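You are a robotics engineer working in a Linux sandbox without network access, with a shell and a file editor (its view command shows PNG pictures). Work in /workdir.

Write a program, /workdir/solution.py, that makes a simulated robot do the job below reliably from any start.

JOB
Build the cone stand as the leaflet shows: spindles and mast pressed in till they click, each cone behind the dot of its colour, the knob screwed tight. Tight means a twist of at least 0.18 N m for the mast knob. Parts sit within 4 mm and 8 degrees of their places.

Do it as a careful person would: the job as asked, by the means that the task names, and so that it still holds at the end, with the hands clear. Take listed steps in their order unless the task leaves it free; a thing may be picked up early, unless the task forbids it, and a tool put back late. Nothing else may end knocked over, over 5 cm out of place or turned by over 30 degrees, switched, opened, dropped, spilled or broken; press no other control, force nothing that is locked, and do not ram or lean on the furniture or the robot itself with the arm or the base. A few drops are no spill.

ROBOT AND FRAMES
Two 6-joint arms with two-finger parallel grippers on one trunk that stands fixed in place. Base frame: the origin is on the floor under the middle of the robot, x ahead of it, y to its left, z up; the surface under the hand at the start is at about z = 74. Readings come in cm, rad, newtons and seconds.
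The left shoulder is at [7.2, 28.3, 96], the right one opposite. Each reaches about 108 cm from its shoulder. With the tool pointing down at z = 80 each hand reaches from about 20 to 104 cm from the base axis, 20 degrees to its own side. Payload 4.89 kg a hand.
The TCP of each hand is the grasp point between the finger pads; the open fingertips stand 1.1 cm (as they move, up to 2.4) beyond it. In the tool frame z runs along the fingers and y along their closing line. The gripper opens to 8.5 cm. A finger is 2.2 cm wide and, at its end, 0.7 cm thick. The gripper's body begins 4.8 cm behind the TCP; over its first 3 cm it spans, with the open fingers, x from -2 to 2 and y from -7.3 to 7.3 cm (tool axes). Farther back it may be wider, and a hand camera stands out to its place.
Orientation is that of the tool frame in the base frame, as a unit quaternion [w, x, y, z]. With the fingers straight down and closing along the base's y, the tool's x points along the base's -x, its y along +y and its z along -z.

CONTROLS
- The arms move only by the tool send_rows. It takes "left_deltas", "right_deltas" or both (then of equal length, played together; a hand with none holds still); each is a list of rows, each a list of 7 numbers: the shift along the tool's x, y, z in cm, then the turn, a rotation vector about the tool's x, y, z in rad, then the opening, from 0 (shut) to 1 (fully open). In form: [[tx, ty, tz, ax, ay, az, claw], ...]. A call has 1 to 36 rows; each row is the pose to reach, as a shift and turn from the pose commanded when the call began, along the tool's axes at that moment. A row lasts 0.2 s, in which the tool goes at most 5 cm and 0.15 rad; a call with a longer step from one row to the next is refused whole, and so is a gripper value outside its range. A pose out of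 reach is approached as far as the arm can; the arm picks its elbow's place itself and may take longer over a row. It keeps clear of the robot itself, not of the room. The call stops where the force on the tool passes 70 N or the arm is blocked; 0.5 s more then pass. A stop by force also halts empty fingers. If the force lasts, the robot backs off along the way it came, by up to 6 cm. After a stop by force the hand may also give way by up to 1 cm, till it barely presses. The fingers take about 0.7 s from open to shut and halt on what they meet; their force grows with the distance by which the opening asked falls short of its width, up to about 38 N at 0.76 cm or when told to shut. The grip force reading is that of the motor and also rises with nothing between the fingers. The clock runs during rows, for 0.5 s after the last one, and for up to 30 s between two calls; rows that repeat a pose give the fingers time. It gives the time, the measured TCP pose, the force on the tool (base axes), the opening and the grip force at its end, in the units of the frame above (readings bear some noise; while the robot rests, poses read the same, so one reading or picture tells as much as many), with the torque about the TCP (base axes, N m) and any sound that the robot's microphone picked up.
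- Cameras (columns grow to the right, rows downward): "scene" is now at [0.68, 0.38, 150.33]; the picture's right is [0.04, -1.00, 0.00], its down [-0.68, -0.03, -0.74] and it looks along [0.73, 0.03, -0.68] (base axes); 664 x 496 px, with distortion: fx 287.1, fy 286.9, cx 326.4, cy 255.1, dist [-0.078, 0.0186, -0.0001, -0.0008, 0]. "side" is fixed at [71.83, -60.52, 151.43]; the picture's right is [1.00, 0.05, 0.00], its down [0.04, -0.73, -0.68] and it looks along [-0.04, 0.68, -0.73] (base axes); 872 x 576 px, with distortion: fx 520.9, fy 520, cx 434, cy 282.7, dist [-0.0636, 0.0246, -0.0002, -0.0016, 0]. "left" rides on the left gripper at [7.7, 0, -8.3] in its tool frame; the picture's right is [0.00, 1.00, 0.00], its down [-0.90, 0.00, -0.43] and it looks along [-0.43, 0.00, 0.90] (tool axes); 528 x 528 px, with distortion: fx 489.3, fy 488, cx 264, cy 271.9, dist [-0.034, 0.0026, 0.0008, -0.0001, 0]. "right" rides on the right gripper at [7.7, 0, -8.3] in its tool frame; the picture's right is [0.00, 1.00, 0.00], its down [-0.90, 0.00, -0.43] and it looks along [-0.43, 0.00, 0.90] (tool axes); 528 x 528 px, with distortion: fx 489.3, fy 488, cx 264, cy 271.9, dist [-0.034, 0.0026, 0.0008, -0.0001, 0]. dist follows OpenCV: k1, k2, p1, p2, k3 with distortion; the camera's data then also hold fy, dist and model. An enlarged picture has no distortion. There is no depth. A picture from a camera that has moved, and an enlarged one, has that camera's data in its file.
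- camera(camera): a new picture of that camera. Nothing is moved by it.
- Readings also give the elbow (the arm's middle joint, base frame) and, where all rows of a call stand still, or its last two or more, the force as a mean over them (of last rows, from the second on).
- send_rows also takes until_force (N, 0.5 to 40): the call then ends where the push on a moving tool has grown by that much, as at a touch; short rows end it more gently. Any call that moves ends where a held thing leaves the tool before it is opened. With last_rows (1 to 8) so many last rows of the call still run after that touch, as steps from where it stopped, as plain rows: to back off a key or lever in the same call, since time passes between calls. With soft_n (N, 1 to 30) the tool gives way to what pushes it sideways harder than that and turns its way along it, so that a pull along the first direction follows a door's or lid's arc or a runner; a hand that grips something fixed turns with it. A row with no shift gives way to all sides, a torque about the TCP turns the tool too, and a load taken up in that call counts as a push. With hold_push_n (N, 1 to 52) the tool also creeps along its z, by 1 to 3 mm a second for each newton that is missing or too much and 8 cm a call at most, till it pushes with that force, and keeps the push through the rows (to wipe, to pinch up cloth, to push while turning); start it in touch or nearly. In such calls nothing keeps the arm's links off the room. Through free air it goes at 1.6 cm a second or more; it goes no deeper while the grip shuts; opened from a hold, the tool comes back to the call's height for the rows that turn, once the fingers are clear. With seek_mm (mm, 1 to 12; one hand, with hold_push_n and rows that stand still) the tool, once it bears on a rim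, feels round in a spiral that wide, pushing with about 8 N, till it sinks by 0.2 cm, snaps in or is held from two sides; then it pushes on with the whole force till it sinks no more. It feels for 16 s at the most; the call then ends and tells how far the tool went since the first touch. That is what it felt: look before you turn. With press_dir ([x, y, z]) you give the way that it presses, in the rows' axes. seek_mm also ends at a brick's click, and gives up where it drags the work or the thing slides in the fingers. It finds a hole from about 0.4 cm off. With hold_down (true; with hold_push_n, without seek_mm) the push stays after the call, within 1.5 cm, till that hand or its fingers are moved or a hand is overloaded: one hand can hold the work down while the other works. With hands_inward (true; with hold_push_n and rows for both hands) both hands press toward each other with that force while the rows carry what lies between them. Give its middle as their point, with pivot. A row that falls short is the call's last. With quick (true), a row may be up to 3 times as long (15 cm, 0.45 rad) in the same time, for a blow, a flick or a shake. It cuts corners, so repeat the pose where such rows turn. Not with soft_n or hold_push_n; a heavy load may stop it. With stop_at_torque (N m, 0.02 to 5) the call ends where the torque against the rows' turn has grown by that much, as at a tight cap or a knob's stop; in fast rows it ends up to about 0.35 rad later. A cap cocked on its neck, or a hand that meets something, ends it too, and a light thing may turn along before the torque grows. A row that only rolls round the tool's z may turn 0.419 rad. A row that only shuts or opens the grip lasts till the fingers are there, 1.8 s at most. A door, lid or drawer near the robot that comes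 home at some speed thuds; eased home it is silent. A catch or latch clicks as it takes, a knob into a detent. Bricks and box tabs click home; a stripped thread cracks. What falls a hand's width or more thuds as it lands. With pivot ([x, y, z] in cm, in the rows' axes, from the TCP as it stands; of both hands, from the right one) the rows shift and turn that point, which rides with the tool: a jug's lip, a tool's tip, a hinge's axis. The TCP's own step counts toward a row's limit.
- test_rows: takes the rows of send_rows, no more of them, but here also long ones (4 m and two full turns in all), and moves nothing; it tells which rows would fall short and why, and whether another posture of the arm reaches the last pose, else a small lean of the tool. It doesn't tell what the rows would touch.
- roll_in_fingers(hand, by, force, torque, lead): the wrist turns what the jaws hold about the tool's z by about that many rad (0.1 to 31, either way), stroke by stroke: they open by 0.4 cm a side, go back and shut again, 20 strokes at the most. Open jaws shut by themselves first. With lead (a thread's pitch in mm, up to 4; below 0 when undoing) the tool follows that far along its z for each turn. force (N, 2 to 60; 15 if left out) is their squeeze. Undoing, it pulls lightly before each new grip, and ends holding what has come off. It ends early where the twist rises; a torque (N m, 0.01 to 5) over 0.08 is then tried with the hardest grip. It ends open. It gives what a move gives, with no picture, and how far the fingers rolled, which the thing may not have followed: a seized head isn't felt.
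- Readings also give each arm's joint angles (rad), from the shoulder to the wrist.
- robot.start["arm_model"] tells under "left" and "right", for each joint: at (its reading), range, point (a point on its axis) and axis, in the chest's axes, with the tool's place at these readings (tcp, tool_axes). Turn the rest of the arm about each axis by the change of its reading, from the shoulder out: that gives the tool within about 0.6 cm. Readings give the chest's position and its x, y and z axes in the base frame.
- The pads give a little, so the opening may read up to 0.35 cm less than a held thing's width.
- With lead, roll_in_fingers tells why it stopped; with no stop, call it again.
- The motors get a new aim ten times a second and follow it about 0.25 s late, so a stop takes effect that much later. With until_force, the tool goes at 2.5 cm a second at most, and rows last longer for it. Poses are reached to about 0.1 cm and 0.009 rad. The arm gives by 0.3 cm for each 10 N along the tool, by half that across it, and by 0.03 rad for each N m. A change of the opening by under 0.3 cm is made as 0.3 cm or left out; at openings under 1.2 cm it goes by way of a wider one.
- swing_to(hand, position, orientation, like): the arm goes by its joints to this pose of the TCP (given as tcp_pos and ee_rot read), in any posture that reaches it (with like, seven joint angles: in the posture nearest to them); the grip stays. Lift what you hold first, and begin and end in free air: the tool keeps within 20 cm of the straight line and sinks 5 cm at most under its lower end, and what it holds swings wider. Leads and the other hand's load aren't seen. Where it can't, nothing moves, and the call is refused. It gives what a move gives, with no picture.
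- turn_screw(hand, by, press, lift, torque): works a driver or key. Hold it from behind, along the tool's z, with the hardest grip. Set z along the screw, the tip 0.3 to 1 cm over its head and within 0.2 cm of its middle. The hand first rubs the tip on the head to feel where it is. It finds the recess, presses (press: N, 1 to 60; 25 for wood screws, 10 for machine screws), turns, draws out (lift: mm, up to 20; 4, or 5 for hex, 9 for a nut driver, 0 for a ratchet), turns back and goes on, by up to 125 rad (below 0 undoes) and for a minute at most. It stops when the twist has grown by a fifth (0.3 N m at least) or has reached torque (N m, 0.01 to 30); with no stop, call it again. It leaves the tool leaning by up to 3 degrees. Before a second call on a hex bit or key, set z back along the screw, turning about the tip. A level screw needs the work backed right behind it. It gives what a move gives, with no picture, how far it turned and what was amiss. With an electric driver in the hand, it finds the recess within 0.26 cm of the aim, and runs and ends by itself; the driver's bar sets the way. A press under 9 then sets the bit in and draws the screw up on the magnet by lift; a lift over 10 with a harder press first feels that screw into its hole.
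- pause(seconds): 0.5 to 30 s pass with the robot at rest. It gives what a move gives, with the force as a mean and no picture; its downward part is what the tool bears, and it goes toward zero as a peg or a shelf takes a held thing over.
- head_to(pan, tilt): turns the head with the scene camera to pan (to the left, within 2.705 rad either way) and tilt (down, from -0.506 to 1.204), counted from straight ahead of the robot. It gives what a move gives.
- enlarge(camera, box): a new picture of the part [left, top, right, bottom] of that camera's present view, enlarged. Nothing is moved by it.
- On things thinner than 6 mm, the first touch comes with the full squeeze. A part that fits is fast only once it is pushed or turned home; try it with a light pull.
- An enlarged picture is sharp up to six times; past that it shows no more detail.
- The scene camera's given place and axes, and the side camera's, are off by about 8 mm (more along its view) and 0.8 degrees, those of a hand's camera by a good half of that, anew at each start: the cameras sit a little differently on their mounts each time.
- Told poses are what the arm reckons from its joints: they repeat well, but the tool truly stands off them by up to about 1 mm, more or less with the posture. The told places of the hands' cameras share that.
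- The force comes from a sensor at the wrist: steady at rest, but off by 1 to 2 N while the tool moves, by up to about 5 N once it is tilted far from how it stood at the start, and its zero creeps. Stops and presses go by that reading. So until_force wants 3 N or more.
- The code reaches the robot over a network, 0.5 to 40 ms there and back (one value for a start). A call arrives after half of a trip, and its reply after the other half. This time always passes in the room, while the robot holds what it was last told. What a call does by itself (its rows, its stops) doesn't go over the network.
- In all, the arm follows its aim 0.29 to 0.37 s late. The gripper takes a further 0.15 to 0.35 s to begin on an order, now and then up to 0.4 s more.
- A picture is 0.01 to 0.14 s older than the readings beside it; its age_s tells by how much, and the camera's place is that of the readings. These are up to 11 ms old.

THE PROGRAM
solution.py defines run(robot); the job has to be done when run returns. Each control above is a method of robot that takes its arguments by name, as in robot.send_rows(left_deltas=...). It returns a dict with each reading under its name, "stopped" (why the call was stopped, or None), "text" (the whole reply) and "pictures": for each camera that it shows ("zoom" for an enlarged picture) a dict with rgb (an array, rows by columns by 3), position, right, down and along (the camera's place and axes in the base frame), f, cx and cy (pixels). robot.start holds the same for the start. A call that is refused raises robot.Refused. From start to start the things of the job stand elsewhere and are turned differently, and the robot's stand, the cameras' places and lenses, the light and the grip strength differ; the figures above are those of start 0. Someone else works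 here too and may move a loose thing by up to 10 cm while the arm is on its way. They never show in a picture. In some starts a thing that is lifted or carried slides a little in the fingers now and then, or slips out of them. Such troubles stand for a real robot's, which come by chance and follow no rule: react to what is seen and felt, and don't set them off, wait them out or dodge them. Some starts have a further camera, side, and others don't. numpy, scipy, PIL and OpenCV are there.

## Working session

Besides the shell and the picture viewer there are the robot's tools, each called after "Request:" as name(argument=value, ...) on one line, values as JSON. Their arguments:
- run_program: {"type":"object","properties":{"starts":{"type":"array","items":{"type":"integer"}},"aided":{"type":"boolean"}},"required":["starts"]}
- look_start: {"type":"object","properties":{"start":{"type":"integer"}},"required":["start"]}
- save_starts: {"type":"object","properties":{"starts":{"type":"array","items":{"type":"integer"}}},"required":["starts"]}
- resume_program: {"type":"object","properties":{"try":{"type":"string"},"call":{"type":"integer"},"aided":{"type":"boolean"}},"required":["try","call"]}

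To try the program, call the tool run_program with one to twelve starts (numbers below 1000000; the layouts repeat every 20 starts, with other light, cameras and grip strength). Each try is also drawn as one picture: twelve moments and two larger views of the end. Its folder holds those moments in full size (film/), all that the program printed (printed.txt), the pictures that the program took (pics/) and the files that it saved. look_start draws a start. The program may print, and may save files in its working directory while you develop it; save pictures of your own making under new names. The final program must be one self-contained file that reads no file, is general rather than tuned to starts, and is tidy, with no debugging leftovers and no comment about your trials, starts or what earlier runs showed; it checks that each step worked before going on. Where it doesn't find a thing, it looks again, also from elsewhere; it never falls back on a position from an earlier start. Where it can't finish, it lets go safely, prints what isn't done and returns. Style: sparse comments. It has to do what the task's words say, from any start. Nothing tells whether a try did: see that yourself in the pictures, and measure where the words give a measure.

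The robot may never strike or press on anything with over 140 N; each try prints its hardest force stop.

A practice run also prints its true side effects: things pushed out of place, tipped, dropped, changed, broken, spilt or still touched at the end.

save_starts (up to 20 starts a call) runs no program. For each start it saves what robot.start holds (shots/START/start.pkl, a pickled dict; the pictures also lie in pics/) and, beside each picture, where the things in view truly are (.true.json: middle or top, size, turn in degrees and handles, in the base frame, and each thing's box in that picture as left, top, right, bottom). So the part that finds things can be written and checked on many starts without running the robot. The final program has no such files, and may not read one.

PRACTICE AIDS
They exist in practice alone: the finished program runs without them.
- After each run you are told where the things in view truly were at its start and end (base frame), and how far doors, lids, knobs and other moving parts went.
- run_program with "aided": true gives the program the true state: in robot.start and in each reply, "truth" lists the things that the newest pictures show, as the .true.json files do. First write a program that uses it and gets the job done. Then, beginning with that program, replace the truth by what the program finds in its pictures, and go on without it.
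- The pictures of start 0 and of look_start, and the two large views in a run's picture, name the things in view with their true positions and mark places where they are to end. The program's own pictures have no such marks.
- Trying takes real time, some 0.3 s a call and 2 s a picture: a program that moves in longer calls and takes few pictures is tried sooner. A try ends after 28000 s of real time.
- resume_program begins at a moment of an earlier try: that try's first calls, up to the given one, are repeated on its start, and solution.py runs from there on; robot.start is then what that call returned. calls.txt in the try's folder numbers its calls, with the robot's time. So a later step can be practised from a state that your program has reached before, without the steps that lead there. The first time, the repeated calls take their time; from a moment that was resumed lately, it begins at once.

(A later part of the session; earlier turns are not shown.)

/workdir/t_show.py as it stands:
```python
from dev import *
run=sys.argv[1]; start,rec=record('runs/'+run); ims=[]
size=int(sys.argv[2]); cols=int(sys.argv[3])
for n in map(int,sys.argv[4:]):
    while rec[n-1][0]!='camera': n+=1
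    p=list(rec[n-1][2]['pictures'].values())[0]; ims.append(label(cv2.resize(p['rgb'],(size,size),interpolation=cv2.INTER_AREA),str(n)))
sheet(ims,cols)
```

Request:
run_program(starts=[62,63,68,69,73,78], aided=true)

```text
start 62: the program ran to its end; ended at 1387 s after 695 calls; force stops 0; side effects: none; picture: runs/027_start62/film.png
truly, at the start (base frame, cm): cone stand base middle [75.4, -8.7, 76.8], turned -77.0 degrees; felt pad middle [64.6, 11.7, 76.8], turned -87.0 degrees; cone holder middle [84.8, 22.6, 77.2], turned -82.0 degrees; felt pad middle [73.1, 12.2, 76.8], turned -87.0 degrees; cone holder middle [72.7, 20.1, 77.2], turned -87.0 degrees; felt pad middle [81.6, 12.6, 76.8], turned -87.0 degrees; cone holder middle [62.0, -1.3, 75.5], turned -158.0 degrees; embroidery cone middle [73.1, -28.8, 79.0], turned -90.0 degrees; embroidery cone middle [81.9, -28.7, 79.0], turned -90.0 degrees; embroidery cone middle [64.3, -28.8, 79.0], turned -90.0 degrees; thread guide middle [73.2, -44.5, 75.9], turned 0.0 degrees; spindle middle [63.9, 25.5, 78.6], turned -87.0 degrees; spindle middle [72.4, 25.9, 78.6], turned -87.0 degrees; spindle middle [80.9, 26.4, 78.6], turned -87.0 degrees; square mast middle [83.1, -36.0, 83.8], turned -90.0 degrees; mast knob middle [64.1, -38.1, 75.6], turned -90.0 degrees
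truly, at the end (base frame, cm): cone stand base middle [75.4, -8.7, 76.8], turned -77.0 degrees; felt pad middle [74.1, -8.9, 75.9], turned -92.0 degrees; cone holder middle [75.7, -16.3, 77.7], turned 4.0 degrees; felt pad middle [72.4, -1.7, 75.9], turned 144.0 degrees; cone holder middle [74.1, -9.0, 77.7], turned -103.0 degrees; felt pad middle [75.7, -16.4, 75.9], turned -152.0 degrees; cone holder middle [72.3, -1.7, 77.7], turned -176.0 degrees; embroidery cone middle [72.4, -1.7, 80.4], turned -32.0 degrees; embroidery cone middle [74.0, -9.0, 80.4], turned 75.0 degrees; embroidery cone middle [75.8, -16.3, 80.4], turned -137.0 degrees; thread guide middle [76.8, -8.4, 91.7], turned -77.0 degrees; spindle middle [74.1, -9.0, 78.5], turned -118.0 degrees; spindle middle [72.4, -1.7, 78.5], turned -46.0 degrees; spindle middle [75.7, -16.3, 78.5], turned -119.0 degrees; square mast middle [79.1, -7.9, 84.7], turned -77.0 degrees; mast knob middle [63.0, 6.5, 75.3], turned -147.0 degrees
105 advance forced drop
106 check_hold the spindle is no longer held
280 advance forced drop
282 check_hold the felt pad is no longer held
469 advance forced drop
470 check_hold the cone holder is no longer held
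673 advance forced drop
674 check_hold the yellow cone is no longer held
821 advance forced drop
822 check_hold the mast is no longer held
884 advance forced drop
886 check_hold the thread guide is no longer held
954 advance forced drop
955 check_hold the knob is no longer held
1125 examine the knob is not where it was
1382 advance the knob was not found
GAVE UP the knob was not found

start 63: the program ran to its end; ended at 1983 s after 883 calls; force stops 0; side effects: none; picture: runs/027_start63/film.png
truly, at the start (base frame, cm): cone stand base middle [72.6, -4.9, 76.8], turned -82.0 degrees; felt pad middle [66.2, 17.4, 76.8], turned -91.0 degrees; cone holder middle [58.9, 17.5, 75.5], turned -139.0 degrees; felt pad middle [74.7, 17.3, 76.8], turned -91.0 degrees; cone holder middle [74.8, 25.3, 77.2], turned -91.0 degrees; felt pad middle [83.2, 17.2, 76.8], turned -91.0 degrees; cone holder middle [91.5, 23.9, 75.5], turned 63.0 degrees; embroidery cone middle [74.0, -23.2, 79.0], turned -90.0 degrees; embroidery cone middle [82.8, -23.2, 79.0], turned -90.0 degrees; embroidery cone middle [65.2, -23.2, 79.0], turned -90.0 degrees; thread guide middle [74.0, -38.9, 75.9], turned 0.0 degrees; spindle middle [66.3, 31.2, 78.6], turned -91.0 degrees; spindle middle [74.8, 31.1, 78.6], turned -91.0 degrees; spindle middle [83.3, 31.0, 78.6], turned -91.0 degrees; square mast middle [84.0, -30.5, 83.8], turned -90.0 degrees; mast knob middle [65.0, -32.5, 75.6], turned -90.0 degrees
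truly, at the end (base frame, cm): cone stand base middle [72.6, -4.9, 76.8], turned -82.0 degrees; felt pad middle [70.3, 2.3, 75.9], turned -127.0 degrees; cone holder middle [70.3, 2.3, 77.7], turned 168.0 degrees; felt pad middle [71.2, -5.0, 75.9], turned -142.0 degrees; cone holder middle [71.2, -5.1, 77.7], turned -114.0 degrees; felt pad middle [72.2, -12.6, 75.9], turned -142.0 degrees; cone holder middle [72.2, -12.4, 77.7], turned 15.0 degrees; embroidery cone middle [70.3, 2.4, 80.4], turned -79.0 degrees; embroidery cone middle [71.3, -5.0, 80.4], turned 8.0 degrees; embroidery cone middle [72.3, -12.3, 80.4], turned -20.0 degrees; thread guide middle [73.8, -16.3, 77.0], turned -50.0 degrees; spindle middle [70.3, 2.4, 78.5], turned -113.0 degrees; spindle middle [71.2, -5.1, 78.5], turned -113.0 degrees; spindle middle [72.2, -12.5, 78.5], turned 97.0 degrees; square mast middle [76.4, -4.4, 84.6], turned -175.0 degrees; mast knob middle [76.4, -4.4, 93.6], turned 85.0 degrees
164 advance forced drop
165 check_hold the spindle is no longer held
339 advance forced drop
341 check_hold the felt pad is no longer held
467 advance forced drop
468 check_hold the cone holder is no longer held
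579 advance forced drop
580 check_hold the red cone is no longer held
696 advance forced drop
697 check_hold the mast is no longer held
743 track_base the base is not where it was
758 track_base the base is not where it was
774 track_base the base is not where it was
789 track_base the base is not where it was
805 track_base the base is not where it was
814 advance the mast does not go in
862 track_base the base is not where it was
878 track_base the base is not where it was
893 track_base the base is not where it was
908 track_base the base is not where it was
924 track_base the base is not where it was
932 advance the mast does not go in
970 track_base the base is not where it was
986 track_base the base is not where it was
1001 track_base the base is not where it was
1017 track_base the base is not where it was
1032 track_base the base is not where it was
1041 advance the mast does not go in
1080 track_base the base is not where it was
1114 track_base the base is not where it was
1186 advance forced drop
1188 check_hold the thread guide is no longer held
1238 set_down forced drop
1239 check_hold the knob is no longer held
1830 advance the thread guide was not found
GAVE UP the thread guide was not found

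start 68: the program crashed; ended at 2600 s after 1067 calls; force stops 0; side effects: stand knob is still touched; picture: runs/027_start68/film.png
truly, at the start (base frame, cm): cone stand base middle [62.0, -6.2, 76.8], turned -90.0 degrees; felt pad middle [57.4, 11.0, 76.8], turned -90.0 degrees; cone holder middle [50.7, 30.3, 75.5], turned 154.0 degrees; felt pad middle [65.9, 11.0, 76.8], turned -90.0 degrees; cone holder middle [65.9, 19.0, 77.2], turned -90.0 degrees; felt pad middle [74.4, 10.9, 76.8], turned -90.0 degrees; cone holder middle [59.1, 32.2, 75.5], turned 77.0 degrees; embroidery cone middle [62.4, -28.9, 79.0], turned -94.0 degrees; embroidery cone middle [71.1, -29.6, 79.0], turned -94.0 degrees; embroidery cone middle [53.6, -28.2, 79.0], turned -94.0 degrees; thread guide middle [61.2, -44.5, 75.9], turned -4.0 degrees; spindle middle [57.5, 24.8, 78.6], turned -90.0 degrees; spindle middle [66.0, 24.8, 78.6], turned -90.0 degrees; spindle middle [74.5, 24.7, 78.6], turned -90.0 degrees; square mast middle [71.8, -36.9, 83.8], turned -94.0 degrees; mast knob middle [52.7, -37.5, 75.6], turned -94.0 degrees
truly, at the end (base frame, cm): cone stand base middle [62.0, -6.2, 76.8], turned -90.0 degrees; felt pad middle [60.6, -6.2, 75.9], turned -92.0 degrees; cone holder middle [60.5, 1.3, 81.7], turned 120.0 degrees; felt pad middle [60.6, 1.2, 76.5], turned 52.0 degrees; cone holder middle [60.6, 1.3, 78.6], turned -131.0 degrees; felt pad middle [60.6, -13.8, 75.9], turned -99.0 degrees; cone holder middle [59.1, 32.2, 75.5], turned 77.0 degrees; embroidery cone middle [60.5, 1.3, 83.1], turned -5.0 degrees; embroidery cone middle [71.2, -30.3, 79.0], turned -94.0 degrees; embroidery cone middle [53.6, -28.2, 79.0], turned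 -94.0 degrees; thread guide middle [63.4, -6.3, 91.7], turned -89.0 degrees; spindle middle [60.6, 1.3, 78.5], turned -120.0 degrees; spindle middle [63.1, 4.5, 76.2], turned -178.0 degrees; spindle middle [60.6, -6.2, 78.5], turned -121.0 degrees; square mast middle [65.8, -6.2, 84.7], turned -89.0 degrees; mast knob middle [65.8, -6.2, 93.7], turned 7.0 degrees
 the thread guide is no longer held
2477 advance forced drop
2478 check_hold the knob is no longer held
Traceback (most recent call last):
  File "solution.py", line 1755, in run
    try: _run(Spy(robot))
         ~~~~^^^^^^^^^^^^
  File "solution.py", line 1670, in run
    builder.build()
    ~~~~~~~~~~~~~^^
  File "solution.py", line 1664, in build
    self.fill([(kind, Pose((*SOCKET, PLATE + z), spin(-np.pi / 2)))])
    ~~~~~~~~~^^^^^^^^^^^^^^^^^^^^^^^^^^^^^^^^^^^^^^^^^^^^^^^^^^^^^^^^
  File "solution.py", line 1787, in fill
    try: _fill(s, places)
         ~~~~~^^^^^^^^^^^
  File "solution.py", line 1639, in fill
    self.advance(places)
    ~~~~~~~~~~~~^^^^^^^^
  File "solution.py", line 1705, in g
    try: r = f(self, *a, **k)
             ~^^^^^^^^^^^^^^^
  File "solution.py", line 1622, in advance
    if self.put_in(part, seat, direct) or self.move_aside(part, ways):
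       ~~~~~~~~~~~^^^^^^^^^^^^^^^^^^^^
  File "solution.py", line 1602, in put_in
    self.screw(hand, goal, 0 if in_place else 2 * np.pi * THREAD_TURNS - 5)
    ~~~~~~~~~~^^^^^^^^^^^^^^^^^^^^^^^^^^^^^^^^^^^^^^^^^^^^^^^^^^^^^^^^^^^^^
  File "solution.py", line 1705, in g
    try: r = f(self, *a, **k)
             ~^^^^^^^^^^^^^^^
  File "solution.py", line 1563, in screw
    turned, twist = self.tighten(hand)
                    ~~~~~~~~~~~~^^^^^^
  File "solution.py", line 1705, in g
    try: r = f(self, *a, **k)
             ~^^^^^^^^^^^^^^^
  File "solution.py", line 1543, in tighten
    hand.send([(0, 0, 0, 0, 0, angle)] * 3, hold_push_n=KNOB_PUSH, hold_down=True)
    ~~~~~~~~~^^^^^^^^^^^^^^^^^^^^^^^^^^^^^^^^^^^^^^^^^^^^^^^^^^^^^^^^^^^^^^^^^^^^^
  File "solution.py", line 769, in send
    self.play(steps, self.opening if openings is None else openings, **options)
    ~~~~~~~~~^^^^^^^^^^^^^^^^^^^^^^^^^^^^^^^^^^^^^^^^^^^^^^^^^^^^^^^^^^^^^^^^^^
  File "solution.py", line 763, in play
    self.reply = self.robot.send_rows(**{f'{self.side}_deltas': rows.tolist()}, **options)
                 ~~~~~~~~~~~~~~~~~~~~^^^^^^^^^^^^^^^^^^^^^^^^^^^^^^^^^^^^^^^^^^^^^^^^^^^^^
  File "solution.py", line 1693, in call
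    if NOW[0] > globals().get('CAP', 1500): raise SystemError('time cap')
                                            ^^^^^^^^^^^^^^^^^^^^^^^^^^^^^
SystemError: time cap

start 69: the program ran to its end; ended at 1147 s after 580 calls; force stops 0; side effects: none; picture: runs/027_start69/film.png
truly, at the start (base frame, cm): cone stand base middle [70.3, 3.7, 76.8], turned -96.0 degrees; felt pad middle [60.5, 21.5, 76.8], turned -90.0 degrees; cone holder middle [61.6, 41.4, 75.5], turned 15.0 degrees; felt pad middle [69.0, 21.5, 76.8], turned -90.0 degrees; cone holder middle [69.0, 29.5, 77.2], turned -90.0 degrees; felt pad middle [77.5, 21.5, 76.8], turned -90.0 degrees; cone holder middle [50.7, 22.9, 75.5], turned -140.0 degrees; embroidery cone middle [67.1, -17.3, 79.0], turned -84.0 degrees; embroidery cone middle [75.8, -16.5, 79.0], turned -84.0 degrees; embroidery cone middle [58.3, -18.2, 79.0], turned -84.0 degrees; thread guide middle [68.6, -33.0, 75.9], turned 6.0 degrees; spindle middle [60.5, 35.3, 78.6], turned -90.0 degrees; spindle middle [69.0, 35.3, 78.6], turned -90.0 degrees; spindle middle [77.5, 35.3, 78.6], turned -90.0 degrees; square mast middle [77.7, -23.6, 83.8], turned -84.0 degrees; mast knob middle [59.0, -27.5, 75.6], turned -84.0 degrees
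truly, at the end (base frame, cm): cone stand base middle [70.3, 3.7, 76.8], turned -96.0 degrees; felt pad middle [68.9, 3.8, 75.9], turned -125.0 degrees; cone holder middle [68.1, -3.6, 77.7], turned -140.0 degrees; felt pad middle [69.7, 11.2, 75.9], turned -24.0 degrees; cone holder middle [68.9, 3.8, 77.7], turned 1.0 degrees; felt pad middle [68.1, -3.6, 75.9], turned -171.0 degrees; cone holder middle [69.7, 11.3, 77.7], turned 169.0 degrees; embroidery cone middle [69.8, 11.3, 80.4], turned -62.0 degrees; embroidery cone middle [68.9, 3.8, 80.4], turned -1.0 degrees; embroidery cone middle [68.1, -3.5, 80.4], turned -46.0 degrees; thread guide middle [71.7, 3.5, 91.7], turned -96.0 degrees; spindle middle [68.9, 3.8, 78.5], turned -23.0 degrees; spindle middle [69.8, 11.3, 78.5], turned -111.0 degrees; spindle middle [68.1, -3.6, 78.5], turned -111.0 degrees; square mast middle [74.1, 3.2, 84.7], turned 84.0 degrees; mast knob middle [85.0, -4.8, 74.8], turned -150.0 degrees
126 advance forced drop
127 check_hold the spindle is no longer held
226 advance forced drop
227 check_hold the felt pad is no longer held
350 advance forced drop
352 check_hold the cone holder is no longer held
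536 advance forced drop
537 check_hold the yellow cone is no longer held
618 advance forced drop
619 check_hold the mast is no longer held
752 advance forced drop
753 check_hold the thread guide is no longer held
812 advance forced drop
813 check_hold the knob is no longer held
1143 advance the knob was not found
GAVE UP the knob was not found

start 73: the program ran to its end; ended at 1644 s after 755 calls; force stops 0; side effects: none; picture: runs/027_start73/film.png
truly, at the start (base frame, cm): cone stand base middle [69.8, 7.2, 76.8], turned -93.0 degrees; felt pad middle [63.1, 25.1, 76.8], turned -89.0 degrees; cone holder middle [59.4, 43.0, 75.5], turned 68.0 degrees; felt pad middle [71.6, 25.3, 76.8], turned -89.0 degrees; cone holder middle [71.4, 33.3, 77.2], turned -89.0 degrees; felt pad middle [80.1, 25.5, 76.8], turned -89.0 degrees; cone holder middle [83.3, 46.9, 75.5], turned -100.0 degrees; embroidery cone middle [69.3, -11.4, 79.0], turned -87.0 degrees; embroidery cone middle [78.1, -11.0, 79.0], turned -87.0 degrees; embroidery cone middle [60.5, -11.8, 79.0], turned -87.0 degrees; thread guide middle [70.1, -27.1, 75.9], turned 3.0 degrees; spindle middle [62.8, 38.9, 78.6], turned -89.0 degrees; spindle middle [71.3, 39.1, 78.6], turned -89.0 degrees; spindle middle [79.8, 39.3, 78.6], turned -89.0 degrees; square mast middle [79.7, -18.2, 83.8], turned -87.0 degrees; mast knob middle [60.8, -21.1, 75.6], turned -87.0 degrees
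truly, at the end (base frame, cm): cone stand base middle [69.8, 7.2, 76.8], turned -93.0 degrees; felt pad middle [68.4, 7.2, 75.9], turned -78.0 degrees; cone holder middle [68.4, 7.2, 77.7], turned 155.0 degrees; felt pad middle [68.8, 14.7, 75.9], turned -136.0 degrees; cone holder middle [68.8, 14.8, 77.7], turned -157.0 degrees; felt pad middle [68.0, -0.2, 75.9], turned -166.0 degrees; cone holder middle [68.0, -0.2, 77.7], turned 154.0 degrees; embroidery cone middle [68.9, 14.7, 80.4], turned -116.0 degrees; embroidery cone middle [68.5, 7.2, 80.4], turned -112.0 degrees; embroidery cone middle [68.0, -0.1, 80.4], turned -46.0 degrees; thread guide middle [71.2, 7.1, 91.7], turned -95.0 degrees; spindle middle [68.4, 7.2, 78.5], turned -154.0 degrees; spindle middle [68.8, 14.7, 78.5], turned -122.0 degrees; spindle middle [68.0, -0.2, 78.5], turned -122.0 degrees; square mast middle [73.6, 7.0, 84.7], turned -3.0 degrees; mast knob middle [73.6, 7.0, 93.6], turned 89.0 degrees
124 advance the left hand was stopped: stopped in row 6 (left hand): the held thing left the tool; the commanded pose is now the measured one
125 check_hold the spindle is no longer held
152 advance forced drop
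153 check_hold the spindle is no longer held
171 examine the spindle is not where it was
214 examine the spindle is not where it was
256 examine the spindle is not where it was
297 examine the spindle is not where it was
331 examine the spindle is not where it was
389 examine the spindle is not where it was
434 examine the spindle is not where it was
478 examine the spindle is not where it was
519 examine the spindle is not where it was
744 advance forced drop
746 check_hold the felt pad is no longer held
838 advance forced drop
839 check_hold the cone holder is no longer held
958 advance the right hand was stopped: stopped in row 5 (right hand): the held thing left the tool; the commanded pose is now the measured one
960 check_hold the red cone is no longer held
1028 advance forced drop
1029 check_hold the yellow cone is no longer held
1124 advance forced drop
1125 check_hold the mast is no longer held
1192 track_base the base is not where it was
1208 track_base the base is not where it was
1223 track_base the base is not where it was
1239 track_base the base is not where it was
1254 track_base the base is not where it was
1262 advance the mast does not go in
1302 track_base the base is not where it was
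1340 track_base the base is not where it was
1408 advance forced drop
1409 check_hold the thread guide is no longer held
1487 advance forced drop
1488 check_hold the knob is no longer held

start 78: the program ran to its end; ended at 974 s after 542 calls; force stops 0; side effects: none; picture: runs/027_start78/film.png
truly, at the start (base frame, cm): cone stand base middle [68.6, 1.4, 76.8], turned -98.0 degrees; felt pad middle [57.3, 23.2, 76.8], turned -97.0 degrees; cone holder middle [80.9, 44.1, 75.5], turned -57.0 degrees; felt pad middle [65.7, 22.2, 76.8], turned -97.0 degrees; cone holder middle [66.7, 30.2, 77.2], turned -97.0 degrees; felt pad middle [74.2, 21.2, 76.8], turned -97.0 degrees; cone holder middle [74.1, 44.1, 75.5], turned 50.0 degrees; embroidery cone middle [68.4, -17.7, 79.0], turned -84.0 degrees; embroidery cone middle [77.2, -16.7, 79.0], turned -84.0 degrees; embroidery cone middle [59.7, -18.6, 79.0], turned -84.0 degrees; thread guide middle [70.1, -33.3, 75.9], turned 6.0 degrees; spindle middle [58.9, 36.9, 78.6], turned -97.0 degrees; spindle middle [67.4, 35.9, 78.6], turned -97.0 degrees; spindle middle [75.8, 34.9, 78.6], turned -97.0 degrees; square mast middle [79.2, -23.9, 83.8], turned -84.0 degrees; mast knob middle [60.5, -27.9, 75.6], turned -84.0 degrees
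truly, at the end (base frame, cm): cone stand base middle [68.6, 1.4, 76.8], turned -98.0 degrees; felt pad middle [66.2, -5.9, 75.9], turned -162.0 degrees; cone holder middle [66.2, -5.9, 77.7], turned -126.0 degrees; felt pad middle [68.2, 9.0, 75.9], turned -152.0 degrees; cone holder middle [68.2, 9.0, 77.7], turned -165.0 degrees; felt pad middle [67.3, 1.6, 75.9], turned -132.0 degrees; cone holder middle [67.2, 1.5, 77.7], turned 11.0 degrees; embroidery cone middle [68.3, 9.0, 80.4], turned -77.0 degrees; embroidery cone middle [67.2, 1.6, 80.4], turned -2.0 degrees; embroidery cone middle [66.3, -5.7, 80.4], turned -43.0 degrees; thread guide middle [70.0, 1.2, 91.7], turned -99.0 degrees; spindle middle [66.2, -5.9, 78.5], turned 23.0 degrees; spindle middle [68.2, 9.0, 78.5], turned -120.0 degrees; spindle middle [67.2, 1.6, 78.5], turned -119.0 degrees; square mast middle [72.4, 0.9, 84.7], turned -8.0 degrees; mast knob middle [72.4, 0.9, 93.6], turned 24.0 degrees
170 advance forced drop
172 check_hold the spindle is no longer held
336 advance forced drop
337 check_hold the felt pad is no longer held
513 advance forced drop
515 check_hold the cone holder is no longer held
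633 advance forced drop
634 check_hold the blue cone is no longer held
689 advance forced drop
690 check_hold the mast is no longer held
758 advance forced drop
759 check_hold the thread guide is no longer held
829 advance forced drop
830 check_hold the knob is no longer held
```

```bash
cd /workdir; ./lg 027_start68 '!!|hunt|find |move_aside|push_home|sits|insert|set_down|DROP|DONE|plan|check_hold|is_fast|examine' 250 | awk '$1>40' | head -120
```

```text
 41 82.4 examine spindle [57.37 24.89 74.41] ax[0. 0. 1.] yaw0 m[0.66 0.68] w[0.63 0.63] tint0.89 ERR[-0.14 0.09 -0.09] tilt0 yaw-90.0
 43 84.9 examine spindle [57.38 24.9 74.39] ax[0. 0. 1.] yaw0 m[0.61 0.63] w[0.56 0.58] tint0.89 ERR[-0.12 0.1 -0.11] tilt0 yaw-90.0
 50 96.5 check_hold hold [0.01 0.04 8.08] ax[0 0. -1.] yaw-180 0.55/0.54 n16 first0.54 best0.57 ERR[-0.01 0.08 -0.12] tilt0 yaw-121.0
 54 105.0 insert True try0 left-0.08 ['snap']
 58 109.6 sits True m[0.6] w[0.58] off[ 0.04 -0.01 -0.05]
 58 109.6 finish ==== DONE spindle
 58 109.6 plan spindle left z6.7 tilt0.00 w1.2/2.9 [65.84 24.76 82.56] ax[0 0. -1.] yaw-180
 60 112.4 examine spindle [65.87 24.81 74.46] ax[0. 0. 1.] yaw-0 m[0.72 0.74] w[0.69 0.69] tint1.00 ERR[-0.13 0.01 -0.04] tilt0 yaw-90.0
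 62 115.0 examine spindle [65.89 24.84 74.4 ] ax[0. 0. 1.] yaw-0 m[0.55 0.56] w[0.51 0.52] tint1.00 ERR[-0.12 0.04 -0.1 ] tilt0 yaw-90.0
 69 127.5 DROP spindle [61.71 0.77 85.5 ] ax[ 0. 0 1.] yaw-23
 69 127.5 !! advance Trouble forced drop
 71 128.7 !! check_hold Trouble the spindle is no longer held
 77 137.0 find ('felt pad', ['[62.1 7.21 76.6 ] ax[0.32 0.18 0.93] yaw-6 ERR[-0.1 0.06 -0.02] tilt160 yaw18.0', '[74.26 10.92 76.54] ax[0. 0. 1.] yaw-0 ERR[-0.14 0.02 0.04] tilt0 yaw-90.0', '[57.29 11.1 76.49] ax[0. 0. 1.] yaw-0 ERR[-0.11 0.1 -0.01] 
 77 137.0 find ('spindle', ['[74.39 24.7 74.41] ax[ 0. 0 1.] yaw-0 ERR[-0.12 0. -0.09] tilt0 yaw-90.0', 'None'])
 77 137.0 find ('spindle', ['[74.39 24.7 74.41] ax[ 0. 0 1.] yaw-0 ERR[-0.12 0. -0.09] tilt0 yaw-90.0', '[56.73 5.73 74.11] ax[-0.13 -0.71 0.7 ] yaw-100 ERR[-4.39 1.54 -1.52] tilt0 yaw-120.0'])
 77 137.0 hunt ok
 77 137.0 plan spindle right z6.7 tilt0.16 w1.2/2.9 [55.74 0.16 79.91] ax[ 0.1 0.59 -0.8 ] yaw-100
 80 175.9 !! examine Trouble the spindle is not where it was
 87 188.3 find ('spindle', ['[74.39 24.7 74.41] ax[ 0. 0 1.] yaw-0 ERR[-0.12 0. -0.09] tilt0 yaw-90.0', 'None'])
 87 188.3 find ('spindle', ['[74.39 24.7 74.41] ax[ 0. 0 1.] yaw-0 ERR[-0.12 0. -0.09] tilt0 yaw-90.0', '[ 56.06 -15.14 76.76] ax[-0.3 0.25 0.92] yaw140 ERR[ -5.76 -15.41 2.04] tilt0 yaw-120.0'])
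 87 188.3 hunt ok
 87 188.3 plan spindle right z6.7 tilt0.30 w1.2/2.9 [ 53.96 -13.36 84.34] ax[ 0.08 -0.06 -0.99] yaw140
 89 221.6 !! examine Trouble the spindle is not where it was
 95 229.3 find ('spindle', ['[74.39 24.7 74.41] ax[ 0. 0 1.] yaw-0 ERR[-0.12 0. -0.09] tilt0 yaw-90.0', 'None'])
 95 229.3 find ('spindle', ['[74.39 24.7 74.41] ax[ 0. 0 1.] yaw-0 ERR[-0.12 0. -0.09] tilt0 yaw-90.0', 'None'])
 99 265.1 find ('spindle', ['[74.39 24.7 74.41] ax[ 0. 0 1.] yaw-0 ERR[-0.12 0. -0.09] tilt0 yaw-90.0', 'None'])
103 273.9 find ('spindle', ['[74.39 24.7 74.41] ax[ 0. 0 1.] yaw-0 ERR[-0.12 0. -0.09] tilt0 yaw-90.0', 'None'])
107 282.4 find ('spindle', ['[74.39 24.7 74.41] ax[ 0. 0 1.] yaw-0 ERR[-0.12 0. -0.09] tilt0 yaw-90.0', 'None'])
111 292.0 find ('spindle', ['[74.39 24.7 74.41] ax[ 0. 0 1.] yaw-0 ERR[-0.12 0. -0.09] tilt0 yaw-90.0', 'None'])
115 301.5 find ('spindle', ['[74.39 24.7 74.41] ax[ 0. 0 1.] yaw-0 ERR[-0.12 0. -0.09] tilt0 yaw-90.0', 'None'])
120 309.2 find ('spindle', ['[74.39 24.7 74.41] ax[ 0. 0 1.] yaw-0 ERR[-0.12 0. -0.09] tilt0 yaw-90.0', 'None'])
125 320.4 find ('spindle', ['[74.39 24.7 74.41] ax[ 0. 0 1.] yaw-0 ERR[-0.12 0. -0.09] tilt0 yaw-90.0', '[ 81.4 -73.06 74.62] ax[ 0.01 1. 0 ] yaw-91 ERR[ 20.86 -70.26 -3.87] tilt0 yaw-120.0'])
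125 320.4 hunt ok
125 320.4 plan spindle left z6.7 tilt0.00 w1.2/2.9 [74.39 24.7 82.53] ax[0 0. -1.] yaw180
128 330.5 examine spindle [74.34 24.76 74.43] ax[0. 0. 1.] yaw0 m[0.66 0.69] w[0.62 0.62] tint1.00 ERR[-0.16 0.06 -0.07] tilt0 yaw-90.0
130 333.0 examine spindle [74.32 24.76 74.5 ] ax[0. 0. 1.] yaw-0 m[0.63 0.64] w[0.57 0.56] tint1.00 ERR[-0.18 0.07 0 ] tilt0 yaw-90.0
136 344.1 check_hold hold [0.03 0.05 8.09] ax[ 0. 0 -1.] yaw-180 0.49/0.48 n16 first0.49 best0.49 ERR[-0.05 0.12 -0.07] tilt0 yaw-121.0
140 352.5 insert True try0 left-0.02 ['snap']
144 356.9 sits True m[0.64] w[0.59] off[-0.01 0.01 0.07]
144 356.9 finish ==== DONE spindle
144 356.9 move_aside False
150 369.9 find ('spindle', ['None'])
150 369.9 find ('spindle', ['None'])
154 406.1 find ('spindle', ['None'])
158 415.1 find ('spindle', ['None'])
162 422.6 find ('spindle', ['None'])
166 431.6 find ('spindle', ['None'])
170 440.8 find ('spindle', ['None'])
174 450.0 find ('spindle', ['None'])
179 462.6 find ('spindle', ['None'])
183 470.6 find ('spindle', ['None'])
187 479.4 find ('spindle', ['None'])
191 485.9 find ('spindle', ['None'])
191 485.9 hunt ok
196 497.8 find ('spindle', ['None'])
196 497.8 find ('spindle', ['[ 89.03 -63.92 78.33] ax[-1. 0. -0.04] yaw-58 ERR[ 24.33 -57.7 -0.34] tilt0 yaw-121.0'])
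196 497.8 hunt ok
196 497.8 plan spindle right z4.6 tilt0.79 w1.2/2.9 [ 83.39 -63.83 79.08] ax[ 0.74 -0.05 -0.67] yaw-176
198 531.8 !! examine Trouble the spindle is not where it was
205 542.4 find ('spindle', ['None'])
205 542.4 find ('spindle', ['[ 81.22 -63.19 75.48] ax[-0.08 -0.93 0.36] yaw-95 ERR[ 20.31 -60.8 -1.53] tilt0 yaw-121.0'])
205 542.4 hunt ok
205 542.4 plan spindle right z4.6 tilt0.63 w1.2/2.9 [ 80.81 -68.23 78.33] ax[ 0.04 0.54 -0.84] yaw85
207 577.7 !! examine Trouble the spindle is not where it was
214 588.9 find ('spindle', ['None'])
214 588.9 find ('spindle', ['None'])
218 625.0 find ('spindle', ['None'])
222 634.1 find ('spindle', ['None'])
226 641.7 find ('spindle', ['None'])
230 650.8 find ('spindle', ['None'])
234 660.1 find ('spindle', ['None'])
238 669.2 find ('spindle', ['None'])
243 681.4 find ('spindle', ['None'])
247 689.3 find ('spindle', ['None'])
251 697.7 find ('spindle', ['None'])
255 704.0 find ('spindle', ['None'])
255 704.0 hunt ok
260 715.5 find ('spindle', ['None'])
260 715.5 find ('spindle', ['None'])
264 754.4 find ('spindle', ['[ 91.31 -70.29 74.49] ax[ 0. 1. -0.] yaw-90 ERR[ 30.73 -59.99 -4. ] tilt0 yaw-121.0'])
264 754.4 hunt ok
264 754.4 move_aside False
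268 764.1 find ('spindle', ['None'])
268 764.1 find ('spindle', ['[ 79.34 -64.23 78.11] ax[ 1. -0.01 0.03] yaw-71 ERR[ 22.84 -58.06 -0.24] tilt0 yaw-121.0'])
268 764.1 hunt ok
268 764.1 plan spindle right z4.6 tilt1.26 w1.2/2.9 [ 84.33 -64.48 79.61] ax[-0.28 0.15 -0.95] yaw3
271 802.4 !! examine Trouble the spindle is not where it was
279 816.2 find ('spindle', ['None'])
279 816.2 find ('spindle', ['None'])
283 852.2 find ('spindle', ['None'])
287 861.2 find ('spindle', ['None'])
291 868.8 find ('spindle', ['None'])
295 878.0 find ('spindle', ['None'])
299 887.8 find ('spindle', ['None'])
303 896.8 find ('spindle', ['None'])
308 909.5 find ('spindle', ['None'])
312 917.7 find ('spindle', ['None'])
316 926.2 find ('spindle', ['None'])
320 932.6 find ('spindle', ['None'])
320 932.6 hunt ok
325 944.4 find ('spindle', ['None'])
325 944.4 find ('spindle', ['[ 82.33 -63.46 78.07] ax[ 1. -0.01 0.03] yaw-81 ERR[ 25.82 -57.29 -0.32] tilt0 yaw-121.0'])
325 944.4 hunt ok
325 944.4 plan spindle right z4.6 tilt1.57 w1.2/2.9 [ 86.89 -63.66 79.59] ax[ 0.03 0.12 -0.99] yaw180
327 977.4 !! examine Trouble the spindle is not where it was
334 987.0 find ('spindle', ['None'])
334 987.0 find ('spindle', ['None'])
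338 1023.0 find ('spindle', ['[ 80.29 -70.4 78.22] ax[-0.01 1. 0.05] yaw160 ERR[ 19.66 -60.1 -0.07] tilt0 yaw-121.0'])
338 1023.0 hunt ok
338 1023.0 plan spindle right z4.6 tilt0.79 w1.2/2.9 [ 80.38 -64.85 79.48] ax[-0.09 -0.67 -0.73] yaw97
341 1033.5 !! examine Trouble the spindle is not where it was
348 1044.5 find ('spindle', ['None'])
348 1044.5 find ('spindle', ['None'])
352 1080.5 find ('spindle', ['None'])
356 1089.6 find ('spindle', ['None'])
360 1097.2 find ('spindle', ['None'])
364 1106.1 find ('spindle', ['None'])
368 1115.4 find ('spindle', ['None'])
372 1124.3 find ('spindle', ['None'])
377 1136.6 find ('spindle', ['None'])
```

```bash
cd /workdir; grep ' cam ' runs/027_start68/log.txt | awk '$1>69 && $1<150 {printf "%s ",$1}'; python3 t_show.py 027_start68 520 3 75 77 80 85 87 148
```

```text
71 75 77 80 85 87 89 93 95 97 99 101 103 105 107 109 111 113 115 118 120 123 125 128 130 136 144 148 
```

View /workdir/v/a.png

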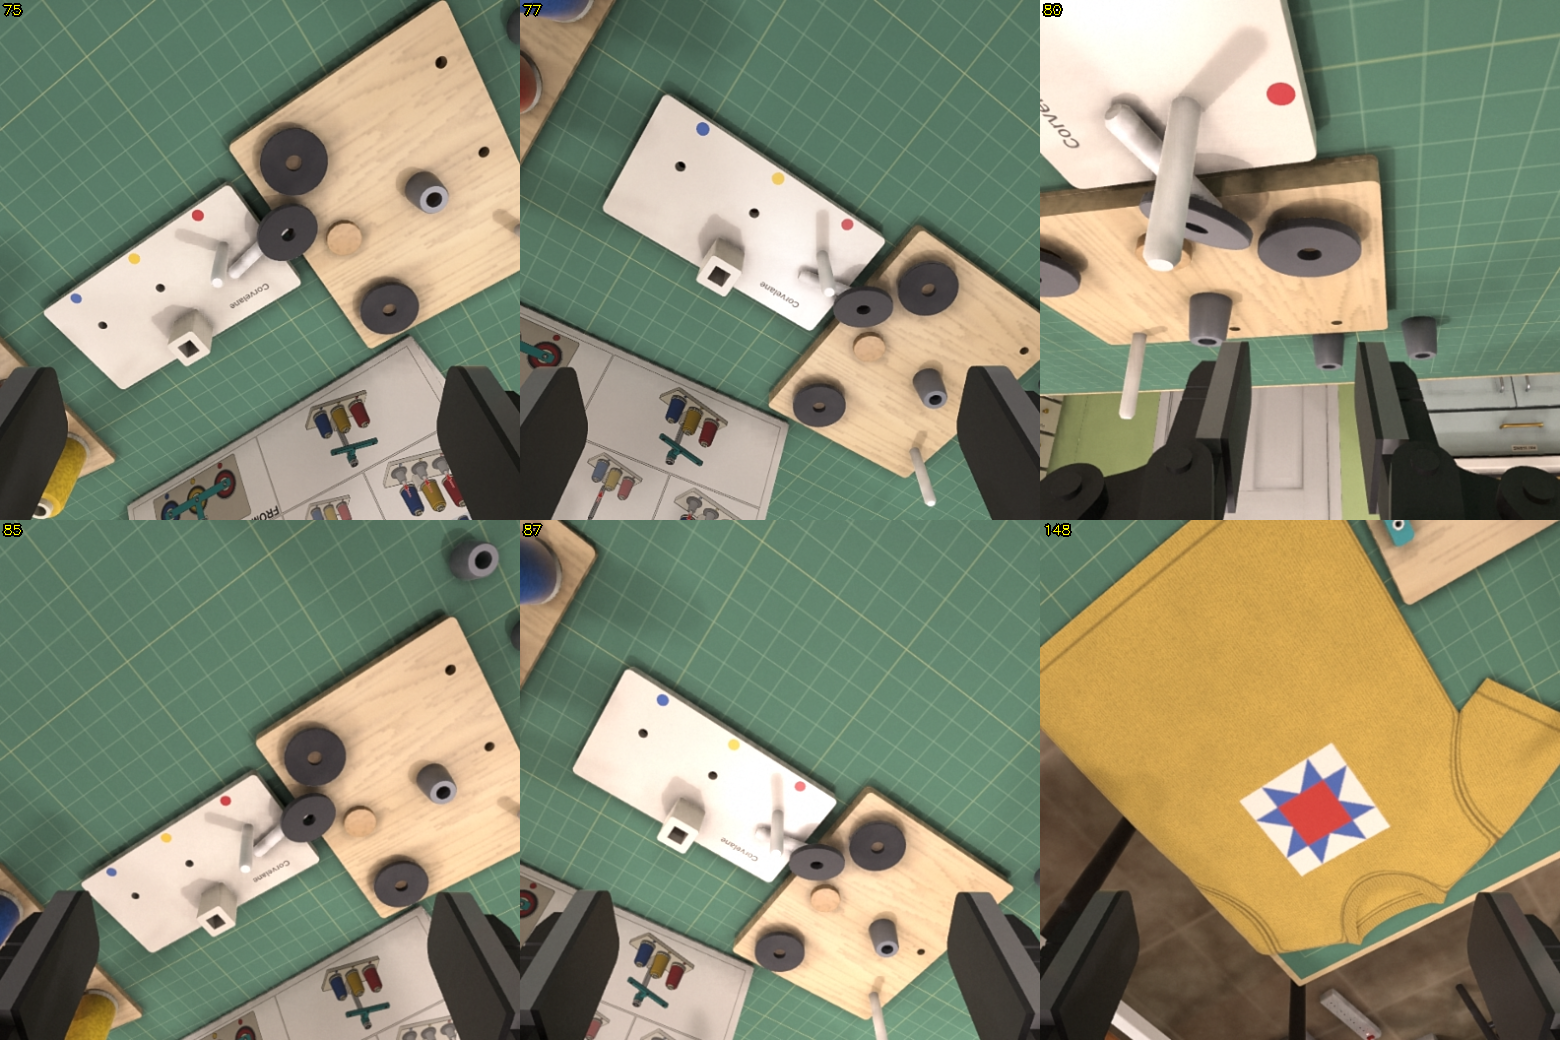

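```bash
cd /workdir && ls && wc -l src/*.py && cat x_cfg.py && cat mk.py
```

```text
cal
chk
dev.py
devtail.py
ed.py
lg
lib0.py
lib1.py
mk.py
mont.py
pics
runs
shots
solution.py
src
src_old
src_v2
src_v3
src_v4
start0
t_arm.py
t_blk.py
t_cal.py
t_calf.py
t_close.py
t_col.py
t_dims.py
t_drop.py
t_ex.py
t_find.py
t_fp.py
t_hand.py
t_hold.py
t_hold2.py
t_hunt.py
t_left.py
t_ly.py
t_map.py
t_mast.py
t_mast2.py
t_pad.py
t_padlog.py
t_plan.py
t_sc.py
t_search.py
t_show.py
t_stock.py
t_tint.py
t_why.py
t_x.py
t_y.py
v
x_all.py
x_cfg.py
x_drop.py
x_pad.py
x_pop.py
  104 src/a_geometry.py
  283 src/b_shapes.py
  278 src/c_vision.py
  188 src/d_hand.py
  130 src/e_table.py
  216 src/f_scene.py
  477 src/g_builder.py
 1676 total
CAP = 2600
SEED = 1
import glob,sys
s=''.join(open(f).read() for f in sorted(glob.glob('/workdir/src/*.py')))
if 'final' not in sys.argv:
    s+=open('/workdir/devtail.py').read()
    for a in sys.argv[1:]:
        if a.startswith('only='): s+='\n_st=B.fill\nB.fill=lambda s,p: _st(s,p) if p[0][0] in (%s,) else None\n'%a[5:]
        if a.startswith('add='): s+=open('/workdir/'+a[4:]).read()
open('/workdir/solution.py','w').write(s); compile(s,'solution.py','exec'); print(s.count('\n'),'lines')
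```

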